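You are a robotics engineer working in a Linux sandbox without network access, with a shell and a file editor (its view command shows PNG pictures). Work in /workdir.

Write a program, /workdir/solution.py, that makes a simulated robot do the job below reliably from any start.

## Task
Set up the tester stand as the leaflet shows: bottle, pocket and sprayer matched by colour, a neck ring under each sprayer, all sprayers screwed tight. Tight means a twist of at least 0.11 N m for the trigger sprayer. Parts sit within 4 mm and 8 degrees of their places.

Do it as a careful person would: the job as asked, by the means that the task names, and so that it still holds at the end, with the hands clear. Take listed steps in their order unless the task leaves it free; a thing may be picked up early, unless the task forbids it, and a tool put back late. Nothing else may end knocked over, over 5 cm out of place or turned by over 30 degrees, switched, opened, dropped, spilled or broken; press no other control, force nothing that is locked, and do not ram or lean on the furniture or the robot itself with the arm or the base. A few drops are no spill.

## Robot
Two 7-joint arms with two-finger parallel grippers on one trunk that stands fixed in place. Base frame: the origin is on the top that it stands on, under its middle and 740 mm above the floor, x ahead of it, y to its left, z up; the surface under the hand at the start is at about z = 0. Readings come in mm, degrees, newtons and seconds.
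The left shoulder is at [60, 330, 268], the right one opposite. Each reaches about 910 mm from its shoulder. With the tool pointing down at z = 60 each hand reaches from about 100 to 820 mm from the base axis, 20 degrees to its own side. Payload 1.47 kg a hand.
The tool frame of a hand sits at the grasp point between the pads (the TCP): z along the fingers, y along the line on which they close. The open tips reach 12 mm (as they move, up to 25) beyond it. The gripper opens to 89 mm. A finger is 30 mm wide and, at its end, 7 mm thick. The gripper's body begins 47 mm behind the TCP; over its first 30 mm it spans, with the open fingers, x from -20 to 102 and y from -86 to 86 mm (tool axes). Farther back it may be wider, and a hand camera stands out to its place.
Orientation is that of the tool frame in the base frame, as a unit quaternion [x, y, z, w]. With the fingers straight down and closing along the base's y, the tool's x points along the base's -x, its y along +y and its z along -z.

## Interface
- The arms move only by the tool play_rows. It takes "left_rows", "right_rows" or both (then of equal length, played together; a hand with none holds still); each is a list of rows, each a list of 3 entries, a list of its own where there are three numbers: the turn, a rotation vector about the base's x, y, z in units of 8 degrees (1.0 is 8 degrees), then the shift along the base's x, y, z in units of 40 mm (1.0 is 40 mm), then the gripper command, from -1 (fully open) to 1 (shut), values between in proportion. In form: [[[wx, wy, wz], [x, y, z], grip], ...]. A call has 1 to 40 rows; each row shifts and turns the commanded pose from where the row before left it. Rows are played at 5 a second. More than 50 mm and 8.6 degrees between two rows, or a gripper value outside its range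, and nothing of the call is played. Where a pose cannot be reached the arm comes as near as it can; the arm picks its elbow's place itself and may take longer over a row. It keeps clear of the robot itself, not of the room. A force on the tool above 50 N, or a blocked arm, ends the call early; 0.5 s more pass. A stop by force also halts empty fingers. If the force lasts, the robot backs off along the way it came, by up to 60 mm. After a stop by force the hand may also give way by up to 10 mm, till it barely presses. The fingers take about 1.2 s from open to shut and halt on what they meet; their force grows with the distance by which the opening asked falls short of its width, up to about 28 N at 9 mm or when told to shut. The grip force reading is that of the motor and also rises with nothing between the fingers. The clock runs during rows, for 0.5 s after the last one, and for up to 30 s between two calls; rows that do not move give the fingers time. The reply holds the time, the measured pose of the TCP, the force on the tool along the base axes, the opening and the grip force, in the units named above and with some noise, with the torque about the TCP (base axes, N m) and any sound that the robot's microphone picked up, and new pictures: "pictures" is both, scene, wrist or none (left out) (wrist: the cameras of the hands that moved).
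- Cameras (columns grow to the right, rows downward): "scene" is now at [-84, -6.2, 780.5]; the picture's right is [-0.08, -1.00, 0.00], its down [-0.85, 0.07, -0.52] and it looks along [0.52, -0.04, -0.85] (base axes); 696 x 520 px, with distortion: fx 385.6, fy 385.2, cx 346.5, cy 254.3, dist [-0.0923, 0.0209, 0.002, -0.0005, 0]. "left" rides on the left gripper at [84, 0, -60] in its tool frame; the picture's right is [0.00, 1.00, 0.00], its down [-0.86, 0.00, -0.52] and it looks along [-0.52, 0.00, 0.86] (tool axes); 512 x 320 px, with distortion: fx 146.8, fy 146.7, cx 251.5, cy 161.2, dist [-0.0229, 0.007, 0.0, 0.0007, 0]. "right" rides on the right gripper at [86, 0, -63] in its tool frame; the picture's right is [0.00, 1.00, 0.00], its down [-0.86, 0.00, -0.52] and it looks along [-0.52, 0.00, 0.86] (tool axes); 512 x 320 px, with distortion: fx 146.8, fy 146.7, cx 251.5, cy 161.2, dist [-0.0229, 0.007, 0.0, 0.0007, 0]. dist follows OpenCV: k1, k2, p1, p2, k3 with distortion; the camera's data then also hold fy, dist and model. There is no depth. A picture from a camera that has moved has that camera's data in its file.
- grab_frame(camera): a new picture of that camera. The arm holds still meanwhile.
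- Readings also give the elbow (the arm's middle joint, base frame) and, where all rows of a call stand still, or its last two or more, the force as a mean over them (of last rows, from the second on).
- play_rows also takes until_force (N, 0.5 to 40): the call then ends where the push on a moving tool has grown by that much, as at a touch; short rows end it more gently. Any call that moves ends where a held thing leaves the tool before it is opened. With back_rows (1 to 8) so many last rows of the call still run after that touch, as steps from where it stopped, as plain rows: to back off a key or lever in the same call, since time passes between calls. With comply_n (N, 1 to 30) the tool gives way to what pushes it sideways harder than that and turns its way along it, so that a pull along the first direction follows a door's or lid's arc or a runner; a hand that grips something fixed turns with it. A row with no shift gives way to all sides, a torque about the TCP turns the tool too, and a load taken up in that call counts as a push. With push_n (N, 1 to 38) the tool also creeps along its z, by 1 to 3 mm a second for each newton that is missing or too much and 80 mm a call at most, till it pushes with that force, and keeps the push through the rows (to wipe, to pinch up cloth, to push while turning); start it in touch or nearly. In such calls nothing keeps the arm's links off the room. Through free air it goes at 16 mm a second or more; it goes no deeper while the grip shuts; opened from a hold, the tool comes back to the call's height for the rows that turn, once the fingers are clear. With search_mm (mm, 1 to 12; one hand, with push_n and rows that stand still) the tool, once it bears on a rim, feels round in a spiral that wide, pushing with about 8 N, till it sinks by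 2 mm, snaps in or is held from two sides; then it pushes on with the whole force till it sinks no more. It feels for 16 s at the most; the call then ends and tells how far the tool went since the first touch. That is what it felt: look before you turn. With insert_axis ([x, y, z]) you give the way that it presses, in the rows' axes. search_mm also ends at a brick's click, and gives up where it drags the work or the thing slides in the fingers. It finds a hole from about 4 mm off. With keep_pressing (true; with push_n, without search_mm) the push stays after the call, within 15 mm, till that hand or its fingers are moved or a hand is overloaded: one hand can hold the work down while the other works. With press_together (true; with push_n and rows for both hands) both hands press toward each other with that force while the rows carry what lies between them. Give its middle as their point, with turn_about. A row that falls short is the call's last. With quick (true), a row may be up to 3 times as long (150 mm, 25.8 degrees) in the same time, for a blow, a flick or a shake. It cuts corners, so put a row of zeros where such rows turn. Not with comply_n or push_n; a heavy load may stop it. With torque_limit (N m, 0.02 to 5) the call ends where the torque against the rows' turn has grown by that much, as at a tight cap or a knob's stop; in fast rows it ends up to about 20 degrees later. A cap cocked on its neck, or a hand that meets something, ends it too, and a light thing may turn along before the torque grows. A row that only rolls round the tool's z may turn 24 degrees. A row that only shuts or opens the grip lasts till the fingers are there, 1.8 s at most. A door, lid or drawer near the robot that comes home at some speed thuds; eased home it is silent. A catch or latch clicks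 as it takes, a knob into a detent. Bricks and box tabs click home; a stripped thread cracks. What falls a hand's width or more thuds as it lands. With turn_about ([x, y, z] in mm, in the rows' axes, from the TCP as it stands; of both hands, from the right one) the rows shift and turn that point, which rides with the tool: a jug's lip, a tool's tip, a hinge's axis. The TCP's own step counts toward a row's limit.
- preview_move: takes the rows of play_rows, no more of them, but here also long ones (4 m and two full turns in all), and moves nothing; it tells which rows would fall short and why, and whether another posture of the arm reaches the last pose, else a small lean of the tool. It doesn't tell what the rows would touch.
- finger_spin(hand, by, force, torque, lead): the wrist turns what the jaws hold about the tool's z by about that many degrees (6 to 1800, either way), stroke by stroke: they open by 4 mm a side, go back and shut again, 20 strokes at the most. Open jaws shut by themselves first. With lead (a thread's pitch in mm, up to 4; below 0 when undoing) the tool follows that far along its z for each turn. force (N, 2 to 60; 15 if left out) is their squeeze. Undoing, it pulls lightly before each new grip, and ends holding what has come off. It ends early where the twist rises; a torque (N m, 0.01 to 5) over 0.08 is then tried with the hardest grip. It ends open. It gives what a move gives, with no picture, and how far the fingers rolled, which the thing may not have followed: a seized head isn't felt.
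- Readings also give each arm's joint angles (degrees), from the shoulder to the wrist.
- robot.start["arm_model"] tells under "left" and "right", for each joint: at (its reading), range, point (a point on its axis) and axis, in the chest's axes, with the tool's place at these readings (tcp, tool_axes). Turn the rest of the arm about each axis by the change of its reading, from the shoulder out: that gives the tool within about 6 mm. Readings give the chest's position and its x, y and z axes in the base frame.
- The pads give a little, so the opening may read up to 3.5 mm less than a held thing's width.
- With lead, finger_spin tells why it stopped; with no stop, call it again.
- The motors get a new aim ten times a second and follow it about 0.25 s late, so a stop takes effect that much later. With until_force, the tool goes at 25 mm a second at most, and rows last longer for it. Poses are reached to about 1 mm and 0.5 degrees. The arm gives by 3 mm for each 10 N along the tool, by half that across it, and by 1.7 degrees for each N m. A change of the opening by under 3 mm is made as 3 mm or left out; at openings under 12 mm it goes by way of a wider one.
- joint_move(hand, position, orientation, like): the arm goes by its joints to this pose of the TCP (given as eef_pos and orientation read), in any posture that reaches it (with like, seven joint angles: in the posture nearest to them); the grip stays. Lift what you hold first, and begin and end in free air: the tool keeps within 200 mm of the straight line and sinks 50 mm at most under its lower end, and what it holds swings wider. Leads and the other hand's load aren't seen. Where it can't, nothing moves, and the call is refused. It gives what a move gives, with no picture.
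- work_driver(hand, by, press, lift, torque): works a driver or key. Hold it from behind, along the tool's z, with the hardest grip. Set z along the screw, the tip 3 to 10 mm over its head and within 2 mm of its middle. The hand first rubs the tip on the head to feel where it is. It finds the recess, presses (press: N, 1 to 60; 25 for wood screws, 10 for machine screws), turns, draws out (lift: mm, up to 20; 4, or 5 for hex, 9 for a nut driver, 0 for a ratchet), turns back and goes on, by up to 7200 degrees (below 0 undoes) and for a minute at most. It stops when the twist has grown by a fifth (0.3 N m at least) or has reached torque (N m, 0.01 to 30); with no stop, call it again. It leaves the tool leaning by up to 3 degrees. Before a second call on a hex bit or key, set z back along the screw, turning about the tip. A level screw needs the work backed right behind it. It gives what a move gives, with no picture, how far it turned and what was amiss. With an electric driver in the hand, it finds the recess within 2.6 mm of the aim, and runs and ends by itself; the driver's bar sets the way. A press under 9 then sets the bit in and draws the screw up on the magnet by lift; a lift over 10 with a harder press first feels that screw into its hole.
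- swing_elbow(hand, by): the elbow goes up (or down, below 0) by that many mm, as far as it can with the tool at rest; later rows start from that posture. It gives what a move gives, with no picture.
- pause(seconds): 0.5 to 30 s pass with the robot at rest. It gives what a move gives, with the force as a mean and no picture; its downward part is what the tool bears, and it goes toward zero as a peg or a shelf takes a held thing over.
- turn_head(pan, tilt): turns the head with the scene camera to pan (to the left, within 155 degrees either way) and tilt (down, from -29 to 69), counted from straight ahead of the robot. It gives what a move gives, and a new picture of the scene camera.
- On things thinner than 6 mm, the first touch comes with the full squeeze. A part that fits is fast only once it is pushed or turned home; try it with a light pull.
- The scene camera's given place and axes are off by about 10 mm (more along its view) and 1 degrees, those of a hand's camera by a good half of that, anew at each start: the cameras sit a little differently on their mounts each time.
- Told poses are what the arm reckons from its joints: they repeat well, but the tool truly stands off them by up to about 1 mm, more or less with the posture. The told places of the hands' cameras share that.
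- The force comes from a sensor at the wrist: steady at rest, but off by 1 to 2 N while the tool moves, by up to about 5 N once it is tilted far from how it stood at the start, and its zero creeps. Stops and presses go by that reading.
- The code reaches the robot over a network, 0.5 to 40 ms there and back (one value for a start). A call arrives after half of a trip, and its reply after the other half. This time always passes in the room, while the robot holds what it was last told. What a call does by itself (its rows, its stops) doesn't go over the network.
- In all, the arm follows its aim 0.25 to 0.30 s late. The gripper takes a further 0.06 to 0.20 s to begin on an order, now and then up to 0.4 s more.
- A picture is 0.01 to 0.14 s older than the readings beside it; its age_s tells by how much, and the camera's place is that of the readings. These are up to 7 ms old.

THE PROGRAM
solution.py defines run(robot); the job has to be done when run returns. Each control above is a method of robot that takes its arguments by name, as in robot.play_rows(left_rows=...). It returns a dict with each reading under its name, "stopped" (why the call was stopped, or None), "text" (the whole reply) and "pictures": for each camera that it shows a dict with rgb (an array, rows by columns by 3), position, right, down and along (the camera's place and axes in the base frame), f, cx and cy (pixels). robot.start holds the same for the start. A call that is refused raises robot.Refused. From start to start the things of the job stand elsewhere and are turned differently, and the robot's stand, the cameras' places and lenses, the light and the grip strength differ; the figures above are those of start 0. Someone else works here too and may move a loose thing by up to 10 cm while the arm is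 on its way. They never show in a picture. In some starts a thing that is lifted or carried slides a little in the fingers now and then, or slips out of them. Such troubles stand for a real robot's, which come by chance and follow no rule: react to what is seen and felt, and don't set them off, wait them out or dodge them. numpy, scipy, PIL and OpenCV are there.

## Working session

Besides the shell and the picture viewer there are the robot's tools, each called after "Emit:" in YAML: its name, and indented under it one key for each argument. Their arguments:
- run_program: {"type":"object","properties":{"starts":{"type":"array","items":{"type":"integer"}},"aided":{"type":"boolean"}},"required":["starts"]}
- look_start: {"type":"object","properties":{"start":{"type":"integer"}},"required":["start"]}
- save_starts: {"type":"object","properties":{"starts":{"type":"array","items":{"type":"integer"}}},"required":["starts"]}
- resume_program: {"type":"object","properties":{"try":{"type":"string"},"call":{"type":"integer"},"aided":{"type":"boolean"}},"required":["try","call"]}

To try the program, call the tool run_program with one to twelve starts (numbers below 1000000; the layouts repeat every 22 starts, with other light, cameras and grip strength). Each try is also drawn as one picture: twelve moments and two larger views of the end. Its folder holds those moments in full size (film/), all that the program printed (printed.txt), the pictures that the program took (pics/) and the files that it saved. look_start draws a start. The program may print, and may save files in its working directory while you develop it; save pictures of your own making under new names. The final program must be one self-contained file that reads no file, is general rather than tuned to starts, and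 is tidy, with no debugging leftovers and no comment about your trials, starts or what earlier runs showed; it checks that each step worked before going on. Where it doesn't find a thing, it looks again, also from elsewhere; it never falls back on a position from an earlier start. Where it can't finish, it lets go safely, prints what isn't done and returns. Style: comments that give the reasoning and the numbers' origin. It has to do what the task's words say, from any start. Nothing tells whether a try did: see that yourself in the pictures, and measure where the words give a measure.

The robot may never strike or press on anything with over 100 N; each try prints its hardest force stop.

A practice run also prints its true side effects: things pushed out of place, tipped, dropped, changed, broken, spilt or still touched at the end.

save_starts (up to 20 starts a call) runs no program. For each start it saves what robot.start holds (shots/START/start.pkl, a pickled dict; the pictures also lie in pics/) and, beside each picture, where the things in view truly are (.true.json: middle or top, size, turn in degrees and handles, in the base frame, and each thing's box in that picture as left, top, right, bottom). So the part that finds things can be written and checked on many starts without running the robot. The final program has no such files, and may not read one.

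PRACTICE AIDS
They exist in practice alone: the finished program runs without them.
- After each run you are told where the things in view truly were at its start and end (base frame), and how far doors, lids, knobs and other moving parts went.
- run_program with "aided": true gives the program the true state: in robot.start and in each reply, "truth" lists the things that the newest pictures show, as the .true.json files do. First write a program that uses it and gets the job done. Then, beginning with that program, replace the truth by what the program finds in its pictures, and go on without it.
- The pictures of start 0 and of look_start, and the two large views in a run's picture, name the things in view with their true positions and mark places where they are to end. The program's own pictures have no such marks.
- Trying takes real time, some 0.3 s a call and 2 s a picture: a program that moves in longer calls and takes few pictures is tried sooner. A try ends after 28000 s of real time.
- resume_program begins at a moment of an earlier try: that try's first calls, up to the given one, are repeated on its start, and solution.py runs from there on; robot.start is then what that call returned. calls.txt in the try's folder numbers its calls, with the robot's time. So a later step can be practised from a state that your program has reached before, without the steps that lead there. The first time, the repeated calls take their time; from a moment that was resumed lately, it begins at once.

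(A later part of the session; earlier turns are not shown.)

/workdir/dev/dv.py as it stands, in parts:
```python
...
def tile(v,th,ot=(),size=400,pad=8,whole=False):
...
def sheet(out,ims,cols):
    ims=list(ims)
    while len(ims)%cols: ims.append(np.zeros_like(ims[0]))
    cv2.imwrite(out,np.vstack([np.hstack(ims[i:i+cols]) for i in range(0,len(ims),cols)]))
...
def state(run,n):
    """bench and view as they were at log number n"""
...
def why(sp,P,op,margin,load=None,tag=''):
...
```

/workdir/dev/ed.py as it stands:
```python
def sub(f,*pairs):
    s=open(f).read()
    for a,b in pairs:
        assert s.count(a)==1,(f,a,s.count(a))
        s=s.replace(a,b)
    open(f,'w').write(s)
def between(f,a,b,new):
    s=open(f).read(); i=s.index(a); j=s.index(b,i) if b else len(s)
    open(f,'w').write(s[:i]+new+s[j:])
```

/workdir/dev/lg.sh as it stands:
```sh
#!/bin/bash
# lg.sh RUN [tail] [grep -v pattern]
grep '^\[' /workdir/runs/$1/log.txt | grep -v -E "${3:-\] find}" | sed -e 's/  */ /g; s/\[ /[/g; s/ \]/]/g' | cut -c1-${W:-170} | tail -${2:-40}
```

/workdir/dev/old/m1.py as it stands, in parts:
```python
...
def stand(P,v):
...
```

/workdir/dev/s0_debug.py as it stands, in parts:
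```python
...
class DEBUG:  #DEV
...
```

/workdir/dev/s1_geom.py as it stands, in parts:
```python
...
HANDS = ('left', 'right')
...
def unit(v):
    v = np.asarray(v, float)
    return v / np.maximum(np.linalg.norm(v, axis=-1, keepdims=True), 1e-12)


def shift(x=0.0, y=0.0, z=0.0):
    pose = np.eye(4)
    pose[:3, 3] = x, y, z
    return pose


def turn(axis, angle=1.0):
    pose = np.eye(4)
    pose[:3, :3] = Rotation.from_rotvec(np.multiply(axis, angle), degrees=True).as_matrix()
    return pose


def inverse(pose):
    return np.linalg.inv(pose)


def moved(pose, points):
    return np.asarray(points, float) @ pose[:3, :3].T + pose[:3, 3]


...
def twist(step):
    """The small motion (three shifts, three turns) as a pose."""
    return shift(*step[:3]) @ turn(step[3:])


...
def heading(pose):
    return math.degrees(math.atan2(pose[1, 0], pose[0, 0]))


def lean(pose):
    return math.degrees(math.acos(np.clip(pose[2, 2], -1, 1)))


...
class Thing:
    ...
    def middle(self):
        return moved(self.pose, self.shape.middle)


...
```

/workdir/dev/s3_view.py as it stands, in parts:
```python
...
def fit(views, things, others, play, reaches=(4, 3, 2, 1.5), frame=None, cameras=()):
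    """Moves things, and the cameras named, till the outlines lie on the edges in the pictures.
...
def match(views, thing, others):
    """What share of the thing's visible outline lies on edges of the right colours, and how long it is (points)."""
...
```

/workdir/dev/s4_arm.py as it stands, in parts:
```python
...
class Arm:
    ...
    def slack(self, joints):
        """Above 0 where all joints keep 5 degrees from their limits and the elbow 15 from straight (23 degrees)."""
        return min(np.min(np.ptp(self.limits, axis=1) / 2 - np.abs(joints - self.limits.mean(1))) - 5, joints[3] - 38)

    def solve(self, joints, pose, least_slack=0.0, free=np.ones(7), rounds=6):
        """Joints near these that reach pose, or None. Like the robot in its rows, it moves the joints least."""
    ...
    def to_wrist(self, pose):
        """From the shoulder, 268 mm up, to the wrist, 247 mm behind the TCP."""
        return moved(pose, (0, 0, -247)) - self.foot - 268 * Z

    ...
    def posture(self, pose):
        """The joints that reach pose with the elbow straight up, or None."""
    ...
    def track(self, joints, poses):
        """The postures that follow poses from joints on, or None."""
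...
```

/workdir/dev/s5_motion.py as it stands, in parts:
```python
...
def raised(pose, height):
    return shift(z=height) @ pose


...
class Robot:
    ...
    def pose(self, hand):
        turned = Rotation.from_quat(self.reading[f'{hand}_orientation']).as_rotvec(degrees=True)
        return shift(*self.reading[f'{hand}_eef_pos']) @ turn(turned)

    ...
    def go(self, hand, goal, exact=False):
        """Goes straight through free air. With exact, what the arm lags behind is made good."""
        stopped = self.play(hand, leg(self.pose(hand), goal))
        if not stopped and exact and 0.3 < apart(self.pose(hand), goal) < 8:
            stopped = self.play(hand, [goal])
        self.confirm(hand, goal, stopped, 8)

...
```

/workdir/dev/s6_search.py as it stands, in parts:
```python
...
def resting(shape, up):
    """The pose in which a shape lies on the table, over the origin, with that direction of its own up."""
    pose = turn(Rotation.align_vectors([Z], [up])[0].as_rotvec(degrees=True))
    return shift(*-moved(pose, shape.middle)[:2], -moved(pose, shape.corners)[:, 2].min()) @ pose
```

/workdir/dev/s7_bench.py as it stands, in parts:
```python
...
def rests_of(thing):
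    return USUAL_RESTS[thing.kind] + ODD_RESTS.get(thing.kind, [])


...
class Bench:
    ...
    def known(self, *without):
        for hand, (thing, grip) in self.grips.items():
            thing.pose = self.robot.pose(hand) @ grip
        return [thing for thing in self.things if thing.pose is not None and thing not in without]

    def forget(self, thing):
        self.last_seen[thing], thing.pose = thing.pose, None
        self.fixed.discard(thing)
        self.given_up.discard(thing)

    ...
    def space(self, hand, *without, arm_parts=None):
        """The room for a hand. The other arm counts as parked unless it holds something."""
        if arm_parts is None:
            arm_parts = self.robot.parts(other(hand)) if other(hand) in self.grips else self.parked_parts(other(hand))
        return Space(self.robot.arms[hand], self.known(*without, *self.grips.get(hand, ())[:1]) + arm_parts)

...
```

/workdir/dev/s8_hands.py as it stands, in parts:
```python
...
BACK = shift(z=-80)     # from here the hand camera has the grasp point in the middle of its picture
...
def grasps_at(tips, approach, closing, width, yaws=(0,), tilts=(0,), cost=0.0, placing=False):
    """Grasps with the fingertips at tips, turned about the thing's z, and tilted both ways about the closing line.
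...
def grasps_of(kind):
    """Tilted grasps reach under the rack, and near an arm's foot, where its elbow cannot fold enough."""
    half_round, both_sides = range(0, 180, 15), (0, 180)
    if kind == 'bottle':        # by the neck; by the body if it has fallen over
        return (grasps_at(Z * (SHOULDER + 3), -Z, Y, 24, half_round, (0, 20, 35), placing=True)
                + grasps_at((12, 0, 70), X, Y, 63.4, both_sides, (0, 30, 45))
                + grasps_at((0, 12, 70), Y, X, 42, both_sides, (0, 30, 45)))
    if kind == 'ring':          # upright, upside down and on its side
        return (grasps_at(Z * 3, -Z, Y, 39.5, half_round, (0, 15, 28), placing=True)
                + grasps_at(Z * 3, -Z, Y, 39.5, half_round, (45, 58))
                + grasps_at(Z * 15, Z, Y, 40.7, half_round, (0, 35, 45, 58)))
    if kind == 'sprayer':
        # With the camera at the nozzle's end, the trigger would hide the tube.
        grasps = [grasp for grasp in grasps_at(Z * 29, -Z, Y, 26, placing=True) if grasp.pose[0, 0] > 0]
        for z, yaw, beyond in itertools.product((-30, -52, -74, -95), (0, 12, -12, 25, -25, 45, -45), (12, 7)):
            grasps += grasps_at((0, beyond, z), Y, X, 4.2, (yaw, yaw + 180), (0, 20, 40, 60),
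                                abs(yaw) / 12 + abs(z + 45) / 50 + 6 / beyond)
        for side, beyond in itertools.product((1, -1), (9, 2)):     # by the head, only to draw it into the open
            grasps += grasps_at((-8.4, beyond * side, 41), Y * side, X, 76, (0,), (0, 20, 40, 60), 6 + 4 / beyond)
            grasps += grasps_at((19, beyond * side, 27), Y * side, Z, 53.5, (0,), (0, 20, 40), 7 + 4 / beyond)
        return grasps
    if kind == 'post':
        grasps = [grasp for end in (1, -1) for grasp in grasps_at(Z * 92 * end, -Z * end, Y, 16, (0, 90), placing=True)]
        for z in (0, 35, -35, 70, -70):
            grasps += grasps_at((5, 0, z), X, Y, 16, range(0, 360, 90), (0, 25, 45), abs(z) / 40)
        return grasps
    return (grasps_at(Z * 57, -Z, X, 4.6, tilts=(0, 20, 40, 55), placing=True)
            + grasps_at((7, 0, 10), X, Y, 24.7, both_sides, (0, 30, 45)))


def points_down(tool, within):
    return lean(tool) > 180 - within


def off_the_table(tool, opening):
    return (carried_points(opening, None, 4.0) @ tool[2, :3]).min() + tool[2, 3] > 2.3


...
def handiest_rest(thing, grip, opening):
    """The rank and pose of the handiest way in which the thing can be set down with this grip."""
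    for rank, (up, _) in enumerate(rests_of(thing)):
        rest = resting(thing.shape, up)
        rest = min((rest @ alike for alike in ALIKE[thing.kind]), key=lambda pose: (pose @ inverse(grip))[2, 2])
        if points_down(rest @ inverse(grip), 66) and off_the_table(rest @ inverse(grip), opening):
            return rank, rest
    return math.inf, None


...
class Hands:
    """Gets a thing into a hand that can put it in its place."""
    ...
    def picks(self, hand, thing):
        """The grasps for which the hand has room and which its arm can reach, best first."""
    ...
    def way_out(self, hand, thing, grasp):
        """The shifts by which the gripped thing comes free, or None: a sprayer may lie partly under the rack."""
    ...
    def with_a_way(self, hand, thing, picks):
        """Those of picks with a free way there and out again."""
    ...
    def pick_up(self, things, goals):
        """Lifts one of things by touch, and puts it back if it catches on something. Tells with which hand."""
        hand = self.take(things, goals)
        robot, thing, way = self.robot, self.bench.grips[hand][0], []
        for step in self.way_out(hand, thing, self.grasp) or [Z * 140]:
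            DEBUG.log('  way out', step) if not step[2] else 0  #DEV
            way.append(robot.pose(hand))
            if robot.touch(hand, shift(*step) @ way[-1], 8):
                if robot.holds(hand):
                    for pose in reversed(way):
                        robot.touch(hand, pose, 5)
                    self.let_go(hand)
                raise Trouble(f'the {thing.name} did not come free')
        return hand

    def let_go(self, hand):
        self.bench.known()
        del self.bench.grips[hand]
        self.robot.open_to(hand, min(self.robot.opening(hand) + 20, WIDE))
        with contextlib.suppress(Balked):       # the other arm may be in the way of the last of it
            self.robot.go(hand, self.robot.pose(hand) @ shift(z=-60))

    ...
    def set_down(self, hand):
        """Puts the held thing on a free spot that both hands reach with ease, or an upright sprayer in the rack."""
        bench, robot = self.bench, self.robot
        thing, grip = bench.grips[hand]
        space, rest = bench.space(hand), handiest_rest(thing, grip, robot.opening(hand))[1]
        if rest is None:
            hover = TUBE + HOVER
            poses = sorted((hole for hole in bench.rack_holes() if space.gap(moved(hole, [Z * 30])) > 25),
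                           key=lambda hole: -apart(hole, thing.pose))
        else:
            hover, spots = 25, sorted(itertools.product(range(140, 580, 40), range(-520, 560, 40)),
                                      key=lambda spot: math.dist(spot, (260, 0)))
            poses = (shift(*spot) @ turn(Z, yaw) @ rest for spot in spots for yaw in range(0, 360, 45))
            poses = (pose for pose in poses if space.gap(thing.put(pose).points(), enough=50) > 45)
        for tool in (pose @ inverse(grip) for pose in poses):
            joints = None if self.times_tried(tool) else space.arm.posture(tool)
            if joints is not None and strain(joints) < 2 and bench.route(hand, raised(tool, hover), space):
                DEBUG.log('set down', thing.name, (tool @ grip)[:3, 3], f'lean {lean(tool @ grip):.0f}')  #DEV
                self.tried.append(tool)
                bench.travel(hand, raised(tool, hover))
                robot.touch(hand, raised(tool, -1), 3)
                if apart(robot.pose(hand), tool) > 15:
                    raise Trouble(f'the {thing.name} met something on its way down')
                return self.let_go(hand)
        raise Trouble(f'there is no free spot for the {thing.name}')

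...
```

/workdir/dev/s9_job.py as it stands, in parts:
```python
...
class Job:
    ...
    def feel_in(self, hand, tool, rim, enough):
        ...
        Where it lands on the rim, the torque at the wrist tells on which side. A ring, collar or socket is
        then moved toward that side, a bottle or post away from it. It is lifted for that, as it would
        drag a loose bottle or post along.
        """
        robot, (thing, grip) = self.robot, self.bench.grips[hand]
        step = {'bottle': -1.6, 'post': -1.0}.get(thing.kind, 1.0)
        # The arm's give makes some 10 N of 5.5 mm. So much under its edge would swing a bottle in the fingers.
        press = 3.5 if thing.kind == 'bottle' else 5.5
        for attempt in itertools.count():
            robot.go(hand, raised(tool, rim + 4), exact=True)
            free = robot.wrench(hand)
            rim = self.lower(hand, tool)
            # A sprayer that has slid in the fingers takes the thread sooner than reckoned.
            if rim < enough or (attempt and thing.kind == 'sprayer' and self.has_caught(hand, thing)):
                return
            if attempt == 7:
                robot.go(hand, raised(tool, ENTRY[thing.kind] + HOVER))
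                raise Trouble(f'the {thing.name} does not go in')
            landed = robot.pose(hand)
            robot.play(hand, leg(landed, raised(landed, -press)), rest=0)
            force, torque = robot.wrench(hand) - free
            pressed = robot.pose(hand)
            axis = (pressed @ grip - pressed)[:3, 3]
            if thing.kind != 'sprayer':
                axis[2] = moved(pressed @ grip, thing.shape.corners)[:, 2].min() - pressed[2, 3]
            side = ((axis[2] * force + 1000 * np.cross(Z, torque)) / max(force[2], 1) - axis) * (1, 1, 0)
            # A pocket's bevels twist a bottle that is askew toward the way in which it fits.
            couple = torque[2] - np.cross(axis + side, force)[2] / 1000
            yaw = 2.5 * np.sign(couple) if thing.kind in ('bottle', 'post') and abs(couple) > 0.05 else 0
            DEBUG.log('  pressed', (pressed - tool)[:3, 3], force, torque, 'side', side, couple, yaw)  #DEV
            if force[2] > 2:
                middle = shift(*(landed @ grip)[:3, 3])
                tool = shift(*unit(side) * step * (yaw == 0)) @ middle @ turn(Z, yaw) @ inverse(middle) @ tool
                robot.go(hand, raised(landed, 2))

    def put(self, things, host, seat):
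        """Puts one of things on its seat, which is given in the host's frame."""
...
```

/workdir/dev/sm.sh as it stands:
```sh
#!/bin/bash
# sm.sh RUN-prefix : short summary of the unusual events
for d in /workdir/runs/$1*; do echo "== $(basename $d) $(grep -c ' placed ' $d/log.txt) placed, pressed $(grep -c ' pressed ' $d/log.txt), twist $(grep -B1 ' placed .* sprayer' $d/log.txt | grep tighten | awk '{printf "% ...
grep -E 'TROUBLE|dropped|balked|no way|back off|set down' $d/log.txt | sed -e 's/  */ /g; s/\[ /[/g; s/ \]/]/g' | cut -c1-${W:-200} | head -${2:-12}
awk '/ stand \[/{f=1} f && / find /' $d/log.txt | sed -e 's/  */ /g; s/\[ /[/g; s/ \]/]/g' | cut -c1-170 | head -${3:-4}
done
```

```bash
cd /workdir/dev; export OMP_NUM_THREADS=1; python - <<'E'
from ed import *
sub('s8_hands.py',
("""                + grasps_at(Z * 15, Z, Y, 40.7, half_round, (0, 35, 45, 58)))
""","""                + grasps_at(Z * 15, Z, Y, 40.7, half_round, (0, 20, 35, 45, 58))
                + grasps_at((7, 0, 9), X, Y, 40, range(0, 360, 15), (0, 20))
                + grasps_at((0, 0, 9), X, Z, 18, range(0, 360, 15), cost=1))
"""),
("""    for rank, (up, _) in enumerate(rests_of(thing)):
        rest = resting(thing.shape, up)
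""","""    ups = list(enumerate(up for up, _ in rests_of(thing)))
    if thing.kind == 'ring':        # it is so flat that it falls back on its base from a slant of up to 67 degrees
        ups[1:1] = [(0, moved(turn(Y, slant), Z)) for slant in (25, 45)]
    for rank, up in ups:
        rest = resting(thing.shape, up)
"""))
E
(timeout 570 python mc.py ring 0 55 > /tmp/a.txt 2>&1) & (timeout 570 python mc.py ring 55 110 > /tmp/b.txt 2>&1); wait; cat /tmp/a.txt /tmp/b.txt | sed -e 's/  */ /g' | cut -c1-150
```

```text
ring 8 st 11 [ 210.3 -239.6 9. ] lean 180 near 6 stand picks [8, 6] STUCK
ring 30 st 11 [ 75.4 -211.6 9. ] lean 0 near 5 post picks [0, 6] freed
ring 45 st 3 [ 391.9 -380.1 18.4] lean 100 near 17 blue sprayer picks [0, 0] STUCK
ring 52 st 11 [ 251.4 -258.3 18.4] lean 100 near 22 stand picks [9, 0] STUCK
ring stuck 3 time 114
ring 71 st 8 [ 388.8 -299.4 18.4] lean 100 near 36 white sprayer picks [2, 0] freed
ring 85 st 11 [ 144.3 -203.5 18.4] lean 100 near 10 post picks [5, 0] STUCK
ring 95 st 10 [ 364.8 -263.5 9. ] lean 0 near 6 blue sprayer picks [0, 0] STUCK
ring 99 st 0 [ 413.3 -410.1 18.4] lean 100 near 22 red sprayer picks [0, 0] freed
ring 100 st 3 [ 393.7 -262.3 18.4] lean 100 near 8 rack picks [3, 2] freed
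ring stuck 2 time 114
```

```bash
cd /workdir/dev; export OMP_NUM_THREADS=1; (timeout 570 python mc.py sprayer 0 70 > /tmp/a.txt 2>&1) & (python - <<'E'
from dv import *
r,b,v=state('027_start11',44); H=Hands(b); x=min(b.rings,key=lambda t:t.pose[2,3]); print(x.middle(),x.pose[:3,2])
for h in HANDS:
    P=H.picks(h,x); W=list(itertools.islice(H.with_a_way(h,x,P),3)); print(h,len(P),[(round(180-lean(x.pose@p.grasp.pose)),p.grasp.width) for p in W])
    sp=b.space(h,x)
    for p in P[:4]: why(sp,[r.arms[h].posture(x.pose@p.grasp.pose)],p.opening,3)
E
timeout 250 python mc.py post 0 50; timeout 250 python mc.py sign 0 50) > /tmp/b.txt 2>&1; wait; cat /tmp/a.txt /tmp/b.txt | sed -e 's/  */ /g' | cut -c1-150
```

```text
sprayer 10 st 13 [ 433.8 -388.6 17.3] lean 92 near 17 blue sprayer picks [6, 117] freed
sprayer 26 st 7 [ 461. -261.4 17.3] lean 92 near 4 rack picks [11, 21] STUCK
sprayer 27 st 8 [ 442.9 -426.7 17.3] lean 92 near 8 rack picks [9, 58] freed
[ 40.5 -413.7 17.9] [ 0.8 0.5 -0.2]
left 0 []
right 1 []
 0/1 [-130.8 -17.3 0. 174.9 12. 56.1 8.2] column -8 arm inf (ball 9) hand 158.8 at [ 102.1 -241.2 16. ] zmin 6 xmax 63
post 24 st 4 [214.2 241.7 8. ] lean 90 near 9 stand picks [4, 24] STUCK
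post 35 st 4 [192.8 287.2 8. ] lean 90 near 27 stand picks [6, 20] STUCK
post 48 st 7 [279.5 -50.3 8. ] lean 90 near 14 stand picks [0, 0] STUCK
post stuck 3 time 150
sign 8 st 11 [148.8 77.9 9.3] lean 99 near 29 stand picks [2, 10] STUCK
sign 17 st 9 [185.6 315.8 44.5] lean 0 near 42 foot picks [3, 4] STUCK
sign 43 st 13 [177.2 94.2 9.3] lean 99 near 67 mast picks [6, 6] STUCK
sign stuck 3 time 64
```

```bash
cd /workdir/dev; export OMP_NUM_THREADS=1; python - <<'E'
from ed import *
sub('s8_hands.py',
("""                + grasps_at((0, 0, 9), X, Z, 18, range(0, 360, 15), cost=1))
""","""                + grasps_at((-3, 0, 9), X, Z, 18, range(0, 360, 15), cost=1)
                + grasps_at((-11, 0, 9), X, Z, 18, range(0, 360, 15), cost=3))
"""),
("""                return self.let_go(hand)
""","""                self.let_go(hand)
                if thing.kind == 'ring':        # it rocks or rolls to rest, so it is looked for anew
                    bench.forget(thing)
                return
"""))
sub('s9_job.py',
("""        for attempt in itertools.count():
            robot.go(hand, raised(tool, rim + 4), exact=True)""","""        drift = np.zeros(3)
        for attempt in itertools.count():
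            robot.go(hand, raised(tool, rim + 4), exact=True)"""),
("if attempt == 7:","if attempt == 10:"),
("""                middle = shift(*(landed @ grip)[:3, 3])
                tool = shift(*unit(side) * step * (yaw == 0)) @ middle""","""                # A third of the last step is kept: that speeds a long way and shortens a step back.
                middle, drift = shift(*(landed @ grip)[:3, 3]), (unit(side) * step + drift / 3) * (yaw == 0)
                tool = shift(*drift) @ middle"""))
E
python - <<'E'
from dv import *
r,b,v=state('027_start11',44); H=Hands(b); x=min(b.rings,key=lambda t:t.pose[2,3]); h='right'; arm=r.arms[h]; sp=b.space(h,x); R=[]
for g in grasps_of('ring'):
    tool=x.pose@g.pose
    if points_down(tool,75) and off_the_table(tool,g.width):
        j=arm.posture(tool)
        if j is not None: print('%.0f'%(180-lean(tool)),g.width,g.cost,end=''); why(sp,[j],g.width+12,3) and print(' ok',j)
print([ (round(180-lean(x.pose@p.grasp.pose)),p.grasp.width) for p in H.with_a_way(h,x,H.picks(h,x))])
E
```

```text
34 40.7 3.0    0/1 [-130.8  -17.3    0.   174.9   12.    56.1    8.2] column -8 arm inf (ball 9) hand 160.3 at [ 102.1 -241.2   16. ] zmin 4 xmax 61
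[]
```

```bash
cd /workdir/dev; export OMP_NUM_THREADS=1; python - <<'E' | sed -e 's/  */ /g'
from dv import *
r,b,v=state('027_start11',44); H=Hands(b); x=min(b.rings,key=lambda t:t.pose[2,3]); h='right'; arm=r.arms[h]; sp=b.space(h,x); R=[]
arm.slack=lambda j:1
for g in grasps_of('ring'):
    tool=x.pose@g.pose; w=arm.to_wrist(tool)
    if points_down(tool,80) and np.linalg.norm(w)>235 and g.width<30:
        print('%.0f'%(180-lean(tool)),g.width,g.cost,off_the_table(tool,g.width),w,arm.posture(tool))
E
```

```text
75 18 1.0 False [-146.3 150. -179.8] [137.1 24.7 0. 164.4 19.7 66.5 -14.1]
75 18 1.0 False [-146.3 150. -179.8] [137.1 24.8 0. 164.4 19.7 66.5 165.9]
46 18 1.0 True [ 112. -231.5 -59.1] [ -66.1 -5.5 0. 167.4 -14.2 63.5 -171.3]
46 18 1.0 False [ 112. -231.5 -59.1] [-66. -5.5 0. 167.4 -14.2 63.5 8.7]
61 18 1.0 True [ 125.7 -274.2 -115.1] [ -66.4 13.9 0. 154.8 -12.6 71.6 -170.6]
61 18 1.0 False [ 125.7 -274.2 -115.1] [-66.3 13.9 0. 154.8 -12.5 71.6 9.4]
75 18 1.0 False [ 129.6 -304. -180.4] [ -67.3 30.8 0. 142.7 -11.1 81.7 -170.4]
75 18 1.0 False [ 129.6 -304. -180.4] [-67.3 30.8 0. 142.7 -11.1 81.7 9.6]
75 18 3.0 False [-150. 156.8 -177.8] [136.2 24.4 0. 163.4 18.5 67.7 -13.5]
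75 18 3.0 False [-150. 156.8 -177.8] [136.1 24.4 0. 163.4 18.5 67.7 166.5]
46 18 3.0 True [ 115.8 -235.8 -53.6] [ -65.5 -6.1 0. 166.3 -13.5 65.1 -171.5]
46 18 3.0 False [ 115.8 -235.8 -53.6] [-65.5 -6.1 0. 166.3 -13.5 65.1 8.5]
61 18 3.0 True [ 130. -279.8 -111.2] [ -66. 13.7 0. 153.6 -12.1 73. -170.9]
61 18 3.0 False [ 130. -279.8 -111.2] [-65.9 13.7 0. 153.6 -12.1 73. 9.1]
75 18 3.0 False [ 133.9 -310.4 -178.3] [ -67. 31. 0. 141.3 -10.8 82.9 -170.5]
75 18 3.0 False [ 133.9 -310.4 -178.3] [-67. 31. 0. 141.3 -10.8 82.9 9.5]
```

```bash
cd /workdir/dev; export OMP_NUM_THREADS=1; python - <<'E'
from ed import *
between('s4_arm.py',"    def posture(self, pose):","    def track(",'''    def posture(self, pose):
        """The joints that reach pose with the elbow up, or None. The elbow leans if that spares the last joint."""
        x, y, z = self.to_wrist(pose)
        if math.hypot(x, y, z) > 730:
            return None
        for elbow in (0, 30, -30):
            joints = np.array([math.degrees(math.atan2(y, x)) * self.axes[0, 2], 10, elbow, 100, 0, 70, 0])
            joints[6] = heading(inverse(self.tool(joints)) @ pose) * -self.side
            joints = self.solve(joints, pose, -math.inf, free=np.array([1, 1, 0, 1, 1, 1, 1]), rounds=25)
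            if joints is None or abs(joints[6]) < 165:
                return joints if joints is not None and self.slack(joints) > 0 else None
        return None

''')
E
python - <<'E' | sed -e 's/  */ /g'
from dv import *
r,b,v=state('027_start11',44); H=Hands(b); x=min(b.rings,key=lambda t:t.pose[2,3]); h='right'; arm=r.arms[h]; sp=b.space(h,x); R=[]
for p in H.picks(h,x)[::2]:
    tool=x.pose@p.grasp.pose; print(round(180-lean(tool)),p.grasp.cost,arm.posture(tool),arm.posture(tool@BACK),H.way_out(h,x,p.grasp) is not None); why(sp,[arm.posture(tool)],p.opening,3)
print([ (round(180-lean(x.pose@p.grasp.pose)),p.grasp.width) for p in H.with_a_way(h,x,H.picks(h,x))])
E
```

```text
61 1.0 [ -98.8 16.4 30. 154.3 -19.7 74. -163.4] None False
 0/1 [ -98.8 16.4 30. 154.3 -19.7 74. -163.4] column -2 arm inf (ball 9) hand 132.6 at [ 308.9 -518.8 82.9] zmin 3 xmax 176
34 3.0 [-130.8 -17.3 0. 174.9 12. 56.1 8.2] [-134.9 -23.5 0. 164.1 8. 73.2 9.1] True
 0/1 [-130.8 -17.3 0. 174.9 12. 56.1 8.2] column -8 arm inf (ball 9) hand 158.8 at [ 102.1 -241.2 16. ] zmin 6 xmax 63
[]
```

```bash
cd /workdir/dev; cp old/v4/s4_arm.py s4_arm.py; python build.py
```

```text
2114 lines
```

Emit:
run_program:
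  starts: [14,15,16,17]
  aided: true

```text
start 14: the program ran to its end; ended at 1491 s after 836 calls; force stops 0; side effects: none; picture: runs/028_start14/film.png
truly, at the start (base frame, mm): spray bottle middle [341.0, 371.0, 80.0], turned -149.0 degrees; neck ring middle [195.0, -95.0, 9.0], turned 103.0 degrees; spray bottle middle [386.0, 590.0, 80.0], turned 163.0 degrees; neck ring middle [298.0, -141.0, 9.0], turned -168.0 degrees; spray bottle middle [515.0, 331.0, 80.0], turned 26.0 degrees; neck ring middle [105.0, -169.0, 9.0], turned -67.0 degrees; spray bottle middle [353.0, 491.0, 80.0], turned -93.0 degrees; neck ring middle [223.0, -256.0, 9.0], turned 98.0 degrees; square post middle [210.0, 183.0, 8.0], turned -56.0 degrees; tester sign middle [225.0, 447.0, 45.0], turned 124.0 degrees; trigger sprayer middle [422.0, -180.0, 96.0], turned -90.0 degrees; trigger sprayer middle [422.0, -60.0, 96.0], turned -90.0 degrees; trigger sprayer middle [267.0, -347.0, 18.0], turned 157.0 degrees; trigger sprayer middle [422.0, -120.0, 96.0], turned -90.0 degrees; leaflet middle [676.0, 530.0, 133.0], turned -93.0 degrees
truly, at the end (base frame, mm): spray bottle middle [458.0, 208.0, 118.0], turned -93.0 degrees; neck ring middle [459.0, 94.0, 173.0], turned 92.0 degrees; spray bottle middle [458.0, 92.0, 118.0], turned 87.0 degrees; neck ring middle [457.0, 207.0, 173.0], turned 60.0 degrees; spray bottle middle [342.0, 208.0, 88.0], turned 87.0 degrees; neck ring middle [341.0, 209.0, 143.0], turned -16.0 degrees; spray bottle middle [342.0, 92.0, 88.0], turned -93.0 degrees; neck ring middle [343.0, 92.0, 143.0], turned 142.0 degrees; square post middle [400.0, 150.0, 133.0], turned 90.0 degrees; tester sign middle [400.0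, 150.0, 283.0], turned -90.0 degrees; trigger sprayer middle [450.0, 208.0, 158.0], turned -91.0 degrees; trigger sprayer middle [450.0, 92.0, 158.0], turned -87.0 degrees; trigger sprayer middle [334.0, 208.0, 128.0], turned -90.0 degrees; trigger sprayer middle [334.0, 92.0, 128.0], turned -88.0 degrees

start 15: the program ran to its end; ended at 1754 s after 986 calls; force stops 0; side effects: none; picture: runs/028_start15/film.png
truly, at the start (base frame, mm): spray bottle middle [331.0, 100.0, 80.0], turned 133.0 degrees; neck ring middle [315.0, -278.0, 9.0], turned 106.0 degrees; spray bottle middle [405.0, 333.0, 80.0], turned 173.0 degrees; neck ring middle [232.0, -355.0, 9.0], turned -32.0 degrees; spray bottle middle [475.0, 130.0, 80.0], turned 15.0 degrees; neck ring middle [302.0, -353.0, 9.0], turned -13.0 degrees; spray bottle middle [312.0, 261.0, 80.0], turned -159.0 degrees; neck ring middle [313.0, -526.0, 9.0], turned -136.0 degrees; square post middle [164.0, -103.0, 8.0], turned -119.0 degrees; tester sign middle [107.0, 124.0, 45.0], turned 45.0 degrees; trigger sprayer middle [372.0, -430.0, 96.0], turned -90.0 degrees; trigger sprayer middle [464.0, -202.0, 18.0], turned -118.0 degrees; trigger sprayer middle [404.0, -471.0, 18.0], turned -49.0 degrees; trigger sprayer middle [454.0, -386.0, 18.0], turned 125.0 degrees
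truly, at the end (base frame, mm): spray bottle middle [408.0, -42.0, 118.0], turned 87.0 degrees; neck ring middle [408.0, -41.0, 173.0], turned 13.0 degrees; spray bottle middle [408.0, -158.0, 118.0], turned 88.0 degrees; neck ring middle [407.0, -158.0, 173.0], turned -46.0 degrees; spray bottle middle [292.0, -42.0, 88.0], turned -93.0 degrees; neck ring middle [293.0, -159.0, 143.0], turned 79.0 degrees; spray bottle middle [292.0, -158.0, 88.0], turned 87.0 degrees; neck ring middle [291.0, -42.0, 143.0], turned 25.0 degrees; square post middle [350.0, -100.0, 133.0], turned -90.0 degrees; tester sign middle [350.0, -100.0, 283.0], turned -90.0 degrees; trigger sprayer middle [400.0, -41.0, 158.0], turned -95.0 degrees; trigger sprayer middle [400.0, -158.0, 158.0], turned -89.0 degrees; trigger sprayer middle [284.0, -42.0, 128.0], turned -87.0 degrees; trigger sprayer middle [284.0, -158.0, 128.0], turned -90.0 degrees

start 16: the program ran to its end; ended at 1790 s after 1044 calls; force stops 0; side effects: none; picture: runs/028_start16/film.png
truly, at the start (base frame, mm): spray bottle middle [352.0, 191.0, 80.0], turned -171.0 degrees; neck ring middle [334.0, -124.0, 9.0], turned 127.0 degrees; spray bottle middle [495.0, 407.0, 80.0], turned -1.0 degrees; neck ring middle [320.0, -236.0, 9.0], turned -75.0 degrees; spray bottle middle [466.0, 319.0, 80.0], turned -130.0 degrees; neck ring middle [118.0, -236.0, 9.0], turned 11.0 degrees; spray bottle middle [239.0, 337.0, 80.0], turned -1.0 degrees; neck ring middle [304.0, -402.0, 9.0], turned -10.0 degrees; square post middle [249.0, 150.0, 8.0], turned -103.0 degrees; tester sign middle [454.0, 470.0, 45.0], turned -179.0 degrees; trigger sprayer middle [422.0, -280.0, 96.0], turned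 -90.0 degrees; trigger sprayer middle [422.0, -160.0, 96.0], turned -90.0 degrees; trigger sprayer middle [409.0, -358.0, 18.0], turned -135.0 degrees; trigger sprayer middle [422.0, -220.0, 96.0], turned -90.0 degrees
truly, at the end (base frame, mm): spray bottle middle [458.0, 108.0, 118.0], turned -93.0 degrees; neck ring middle [459.0, 109.0, 173.0], turned 74.0 degrees; spray bottle middle [458.0, -8.0, 118.0], turned -93.0 degrees; neck ring middle [459.0, -9.0, 173.0], turned -149.0 degrees; spray bottle middle [342.0, 108.0, 88.0], turned -93.0 degrees; neck ring middle [343.0, 107.0, 143.0], turned 15.0 degrees; spray bottle middle [342.0, -8.0, 88.0], turned -93.0 degrees; neck ring middle [343.0, -8.0, 143.0], turned 41.0 degrees; square post middle [399.0, 102.0, 41.0], turned 90.0 degrees; tester sign middle [454.0, 470.0, 45.0], turned -179.0 degrees; trigger sprayer middle [450.0, 108.0, 158.0], turned -85.0 degrees; trigger sprayer middle [450.0, -8.0, 158.0], turned -90.0 degrees; trigger sprayer middle [334.0, 107.0, 128.0], turned -90.0 degrees; trigger sprayer middle [334.0, -9.0, 128.0], turned -87.0 degrees
Stopped: no hand can get at the post. Not done: the post in its socket; the sign on the post.

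start 17: the program ran to its end; ended at 1710 s after 1007 calls; force stops 0; side effects: none; picture: runs/028_start17/film.png
truly, at the start (base frame, mm): spray bottle middle [375.0, 456.0, 80.0], turned 172.0 degrees; neck ring middle [264.0, 74.0, 9.0], turned -150.0 degrees; spray bottle middle [476.0, 635.0, 80.0], turned -47.0 degrees; neck ring middle [125.0, -3.0, 9.0], turned -53.0 degrees; spray bottle middle [489.0, 478.0, 80.0], turned 173.0 degrees; neck ring middle [326.0, -100.0, 9.0], turned -81.0 degrees; spray bottle middle [399.0, 540.0, 80.0], turned -65.0 degrees; neck ring middle [221.0, -148.0, 9.0], turned -16.0 degrees; square post middle [216.0, 261.0, 8.0], turned -79.0 degrees; tester sign middle [103.0, 580.0, 45.0], turned -179.0 degrees; trigger sprayer middle [403.0, -128.0, 18.0], turned 26.0 degrees; trigger sprayer middle [354.0, 93.0, 13.0], turned -130.0 degrees; trigger sprayer middle [540.0, -104.0, 18.0], turned -103.0 degrees; trigger sprayer middle [422.0, -20.0, 96.0], turned -90.0 degrees; leaflet middle [659.0, 666.0, 133.0], turned -90.0 degrees
truly, at the end (base frame, mm): spray bottle middle [458.0, 308.0, 118.0], turned 87.0 degrees; neck ring middle [459.0, 307.0, 173.0], turned -107.0 degrees; spray bottle middle [458.0, 191.0, 118.0], turned -93.0 degrees; neck ring middle [341.0, 308.0, 143.0], turned 67.0 degrees; spray bottle middle [342.0, 308.0, 88.0], turned 87.0 degrees; neck ring middle [458.0, 191.0, 173.0], turned -97.0 degrees; spray bottle middle [342.0, 192.0, 88.0], turned -93.0 degrees; neck ring middle [343.0, 191.0, 143.0], turned 47.0 degrees; square post middle [400.0, 250.0, 133.0], turned 180.0 degrees; tester sign middle [400.0, 250.0, 283.0], turned 90.0 degrees; trigger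 sprayer middle [450.0, 307.0, 158.0], turned -87.0 degrees; trigger sprayer middle [450.0, 191.0, 158.0], turned -88.0 degrees; trigger sprayer middle [334.0, 308.0, 128.0], turned -87.0 degrees; trigger sprayer middle [334.0, 192.0, 128.0], turned -90.0 degrees
```

```bash
cd /workdir/dev; W=170 ./sm.sh 028 5 2;  W=190 ./lg.sh 028_start16 400 'xxxx' | awk '/pick post/{c++} c>=1' | head -24
```

```text
== 028_start14 14 placed, pressed 6, twist 1074/0.17 1076/0.17 1073/0.16 1076/0.17  [ 69 1574s] 
[43 681s] TROUBLE the red sprayer tight on its bottle - the right hand did not get hold of the red sprayer t 646.60
[45 691s] find red sprayer [418. -235.1 95.5] lean 0 [0. 0. 0. 0. 0. 0. 0. 0.21] off [-4. -55.1 -0.5]
[45 692s] find red sprayer [-49.5 -571.7 17.4] lean 92 [0. 0. 0. 0. 0. 0.] off [-290.5 -191.7 -0.6]
== 028_start15 14 placed, pressed 11, twist 1076/0.17 1074/0.16 1076/0.17 1081/0.18  [ 78 1874s] 
[39 499s] set down ring [220. 80. 0.] lean 0
[50 856s] set down red sprayer [287. 111.6 16.3] lean 92
[42 540s] find ring [218.4 81. 9.6] lean 0 [0.77 0.5 0.54 0.49 0.49 0.51 0.53 0.51 0.5 0.47 0.78] off [-0.6 1. 0.6]
== 028_start16 13 placed, pressed 21, twist 1074/0.17 1076/0.17 1076/0.17 1071/0.16  [ 79 1930s] 
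[44 756s] set down red sprayer [206.8 -55. 16.3] lean 92
[67 1820s] TROUBLE the post in its socket - the post does not go in t 1679.80
[70 1837s] TROUBLE the post in its socket - the post is not in its place t 1699.20
[74 1897s] TROUBLE the post in its socket - no hand can get at the post t 1730.80
[75 1912s] back off left [20.3 51.4 43.] 0.34
[74 1860s] find post [585.4 333.1 8.] lean 90 [0.42 0.26 0.2 0. 0.36 0.2 0.24 0.09 0.2 0.12 0.33 0.33] off [186.4 231.1 -33.]
[74 1896s] find post [389. 87.7 93.1] lean 45 [0.49 0.36 0.39 0.36 0.36 0.22 0.44 0.51 0.32 0.38 0.36 0.32 0.37 0.31
== 028_start17 14 placed, pressed 15, twist 1076/0.18 1074/0.16 1074/0.16 1074/0.17  [ 75 1898s] 
[52 781s] TROUBLE the white sprayer tight on its bottle - the white sprayer does not go in t 684.30
[64 1610s] pick post left [246.7 108.8 32.] tilt 25 38 2.54
[65 1619s] see post [-1.47 -2.26 -0.] 0.65 off [-1. -3.1 -0.]
[65 1624s] gripped post 16.00 [0. 0.3 0.6] [-0.1 -0.3 -0.27]
[65 1626s] way out [-11.3 4.1 0.]
[65 1635s] hand over post [244. 72.9 292.3]
[66 1649s] held post [0.46 0.16 0.53] [0.06 0.31 -0.17] 0.77 1 off [-0.4 2.1 -1.1] off [-0.6 1.9 -1.7]
[66 1657s] gripped post 16.00 [-1. 0.1 -0.2] [0.57 0.46 0.6]
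[67 1677s] held post [-1.09 0.16 -0.57] [-0.01 -0.36 0.05] 0.65 1 off [-0.2 4.3 -1.8] off [-0.1 3.2 -1.2]
[67 1677s] line up stand [-0.01 0.31 -0.01] 0.69 miss 3.29 
[67 1685s] lowered [0.1 0.9 34.4] [-0.9 0.3 0.6]
[67 1689s] pressed [0.3 0.8 34.4] [-1. -0. 7.6] [-0.13 0.13 -0.01] side [13.9 -17.1 0.] 0.01 0
[67 1697s] lowered [-0.2 0.9 34.2] [-0.6 0.3 0.5]
[67 1702s] pressed [-0. 1. 34.1] [-0.7 0.1 8.] [-0.1 0.14 -0.01] side [4.7 -16.7 0.] 0.00 0
[67 1711s] lowered [0.2 0.2 34.3] [-1.1 0.2 0.7]
[67 1716s] pressed [0.6 0.4 34.2] [-0.8 -0.1 8.] [-0.08 0.24 0.] side [-4.8 -9.2 0.] 0.01 0
[67 1724s] lowered [-0.2 0.2 34.4] [-0.7 0.2 0.4]
[67 1729s] pressed [0.3 0. 34.4] [-0.5 -0.4 7.8] [-0.08 0.14 0.] side [-2.09 2.08 0.] -0.00 0
[67 1738s] lowered [0.2 0.3 33.5] [-0.9 0.4 0.2]
[67 1742s] pressed [0.5 1.2 33.6] [-1. -0. 7.4] [-0.11 0.15 -0.01] side [11.7 -13.4 0.] 0.01 0
[67 1751s] lowered [-0.2 -0.5 33.5] [-1.3 0.1 0.8]
[67 1755s] pressed [0.2 1. 33.5] [-0.6 0.1 7.8] [-0.13 0.17 -0.] side [-2.8 -21.6 0.] 0.01 0
[67 1763s] lowered [0.5 0.2 33.5] [-1. 0.4 0.7]
[67 1768s] pressed [0.1 0.5 33.4] [-0.6 -0.2 7.7] [-0.04 0.08 -0.] side [7.5 0.9 0.] -0.00 0
[67 1777s] lowered [-0.4 0.4 33.1] [-1.1 0.3 0.3]
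```

```bash
cd /workdir/dev; export OMP_NUM_THREADS=1; W=190 ./lg.sh 028_start16 400 'xxxx' | awk '/pick post/{c++} c>=1' | sed -n '25,48p' | grep -v 'TROUBLE.*no hand'; python - <<'E'
from dv import *
ims=[]
for n in (67,69,70):
    r,b,v=state('028_start16',n)
    print(n,r.pose(v.cam)[:3,3],'%.1f'%lean(r.pose(v.cam)),b.stand.pose[:3,3],[(t['centre'],t['yaw'],t['tilt']) for t in DEBUG.truth if 'post' in t['name']],b.post.pose[:3,3],'%.1f'%lean(b.post.pose),moved(b.post.pose,[Z*125,-Z*125]).ravel())
    ims.append(tile(v,[b.post],b.known(b.post),size=400,pad=14))
sheet('/tmp/a.png',ims,3)
E
```

```text
[67 1782s] pressed [-0.3 1.6 32.9] [-0.8 -0.3 7.7] [-0.07 0.12 -0.01] side [10.4 -1.3 0.] -0.01 0
[67 1792s] lowered [0.4 -0.1 33.3] [-0.9 0.2 0.6]
[67 1797s] pressed [0.8 1.3 32.8] [-1. 0.2 7.8] [-0.14 0.09 -0.01] side [18.4 -25. 0.] 0.01 0
[67 1805s] lowered [0.9 -0.1 32.9] [-0.9 0.4 0.5]
[67 1810s] pressed [0.7 0.3 32.9] [-0.3 -0.1 7.7] [-0.07 0.06 -0.] side [-0.2 -5.9 0.] -0.00 0
[67 1818s] lowered [0.5 0.8 32.6] [-0.9 0.1 0.5]
[67 1820s] TROUBLE the post in its socket - the post does not go in t 1679.80
[69 1826s] held post [-1.47 -0.21 -0.13] [0.12 -0.62 0.02] 0.53 17 off [0.1 10.6 -4.] off [-0.1 9.2 -3.9]
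[69 1826s] line up stand [0.1 0.34 -0.02] 0.69 miss 3.69 
[69 1835s] lowered [0.7 0.1 -3.3] [-1. -1. 3.2]
[70 1837s] placed post [0.73 -0.08 0.] [-0.01 0.2 -0.11] 0.27 off [2. -52.5 92.] t 1699.20
[70 1837s] TROUBLE the post in its socket - the post is not in its place t 1699.20
[74 1860s] find post [585.4 333.1 8.] lean 90 [0.42 0.26 0.2 0. 0.36 0.2 0.24 0.09 0.2 0.12 0.33 0.33] off [186.4 231.1 -33.]
[74 1896s] find post [389. 87.7 93.1] lean 45 [0.49 0.36 0.39 0.36 0.36 0.22 0.44 0.51 0.32 0.38 0.36 0.32 0.37 0.31
[75 1912s] back off left [20.3 51.4 43.] 0.34
67 [400.1  49.1 298.8] 179.7 [400.3  49.6   0. ] [([401.0, 45.0, 183.0], -90.0, 177)] [400.8  49.3 181.2] 179.6 [401.5  48.9  56.2 400.1  49.7 306.2]
69 [400.6  49.9 299. ] 179.6 [400.3  49.6   0. ] [([401.0, 39.0, 186.0], -90.0, 173)] [401.1  49.6 182. ] 179.7 [401.5  49.1  57.  400.7  50.2 307. ]
70 [400.2  47.5 305. ] 178.5 [400.3  49.6   0. ] [([399.0, 102.0, 41.0], 90.0, 74)] [400.   49.2 129.7] 179.5 [399.   48.8   4.7 400.9  49.6 254.7]
```

View /tmp/a.png

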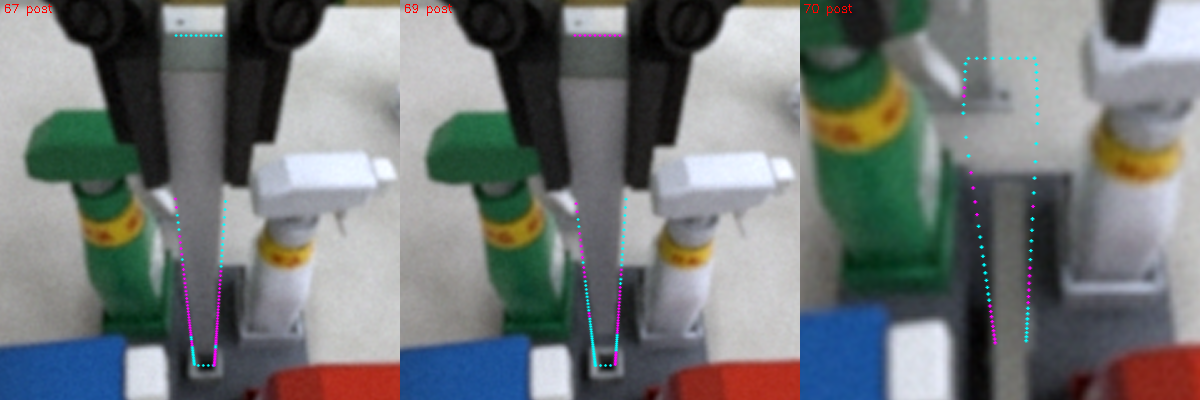

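```bash
cd /workdir/dev; export OMP_NUM_THREADS=1; sed -n '/^def fit/,/^def match/p' s3_view.py; python - <<'E'
from dv import *
r,b,v=state('028_start16',68); print(v.cam,r.pose('right')[:3,3],[(t['centre'],t['tilt']) for t in DEBUG.truth if 'post' in t['name']])
r2,b2,v2=state('028_start16',69)
hand=next(iter(b.grips)); th,grip=b.grips[hand]; tool=r.pose(hand); ot=b.known(th); best=[]
for a in (0,2,-2,4,-4,6,-6,9,-9):
    s=th.put(tool@twist(np.array([0,0,0,0,a,0.]))@grip); fit([v],[s],ot,(1,0.3,1,0.3,3,0.5),(3,2,1.5,1.5),frame=tool@shift(z=10)); m=match([v],s,ot); print(a,m,'%.1f'%lean(s.pose),s.middle()); best.append((m[0],s))
s=max(best,key=lambda q:q[0])[1]
sheet('/tmp/a.png',[tile(v,[th],ot,size=450,pad=30),tile(v,[s],ot,size=450,pad=30)],2)
E
```

```text
def fit(views, things, others, play, reaches=(4, 3, 2, 1.5), frame=None, cameras=()):
    """Moves things, and the cameras named, till the outlines lie on the edges in the pictures.

    The play is counted in frame, or else about each thing's middle. Each round looks for edges within
    one of reaches (px).
    """
    spread = np.concatenate([play] * len(things) + [CAMERA_PLAY] * len(cameras))
    moved_by, stiffness = np.zeros(len(spread)), np.diag(spread ** -2.0)
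    for reach in reaches:
        frames = [shift(*thing.middle()) if frame is None else frame for thing in things]
        rates, offsets, worths = [np.zeros((0, len(spread)))], [[]], [[]]
        for view, (index, thing) in itertools.product(views, enumerate(things)):
            points, pixels, normal, expected = view.outline(thing, [*things[:index], *things[index + 1:], *others])
            if len(points) == 0:
                continue
            offset, worth = view.find_edges(pixels, normal, expected, reach)
            slope = np.stack([((view.project(points + 0.1 * axis) - pixels) * normal).sum(1) / 0.1
                              for axis in (X, Y, Z)], 1)
            rate = np.zeros((len(points), len(spread) // 6, 6))
            rate[:, index] = motion_rates(slope, points, frames[index])
            if view.camera in cameras:
                rate[:, len(things) + cameras.index(view.camera)] = -motion_rates(slope, points, view.pose)
            rates.append(rate.reshape(len(points), -1))
            offsets.append(offset)
            worths.append(worth)
        rates, offsets, worths = np.vstack(rates), np.concatenate(offsets), np.concatenate(worths)
        step = np.zeros(len(spread))
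        for softness in (1.0, 0.6, 0.4, 0.3, 0.3):     # edges that disagree with the rest lose their weight
            weight = worths / (1 + ((offsets - rates @ step) / (softness * reach)) ** 2) / EDGE_NOISE ** 2
            known = (rates.T * weight) @ rates + stiffness
            step = np.linalg.solve(known, (rates.T * weight) @ offsets - stiffness @ moved_by)
        moved_by += step
        step = step.reshape(-1, 6)
        for thing, axes, part in zip(things, frames, step):
            thing.pose = axes @ twist(part) @ inverse(axes) @ thing.pose
        for camera, part in zip(cameras, step[len(things):]):
            camera.error = camera.error @ twist(part)


def motion_rates(slope, points, frame):
    """How fast edges move in the picture as their points shift along and turn about the frame's axes."""
    return np.c_[slope @ frame[:3, :3], np.radians(np.cross(points - frame[:3, 3], slope) @ frame[:3, :3])]


def match(views, thing, others):
scene [395.3  56.1 298.8] [([396.0, 47.0, 185.0], 173)]
0 (0.28839516611862065, 99) 179.8 [395.7  56.2 181.7]
2 (0.26735012604924585, 98) 178.6 [395.8  59.3 181.8]
-2 (0.30797629880854605, 100) 179.0 [395.7  53.9 181.7]
4 (0.14562683154339942, 60) 174.2 [395.8  67.9 182.4]
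-4 (0.6845591636909157, 71) 174.2 [395.9  45.2 182.3]
6 (0.17014596575698454, 60) 174.2 [395.8  68.2 182.4]
-6 (0.6777554062322224, 71) 174.2 [395.9  45.1 182.3]
9 (0.1016218862370612, 68) 169.3 [395.7  77.8 183.8]
-9 (0.25991743970322323, 69) 172.8 [395.9  41.4 182.7]
```

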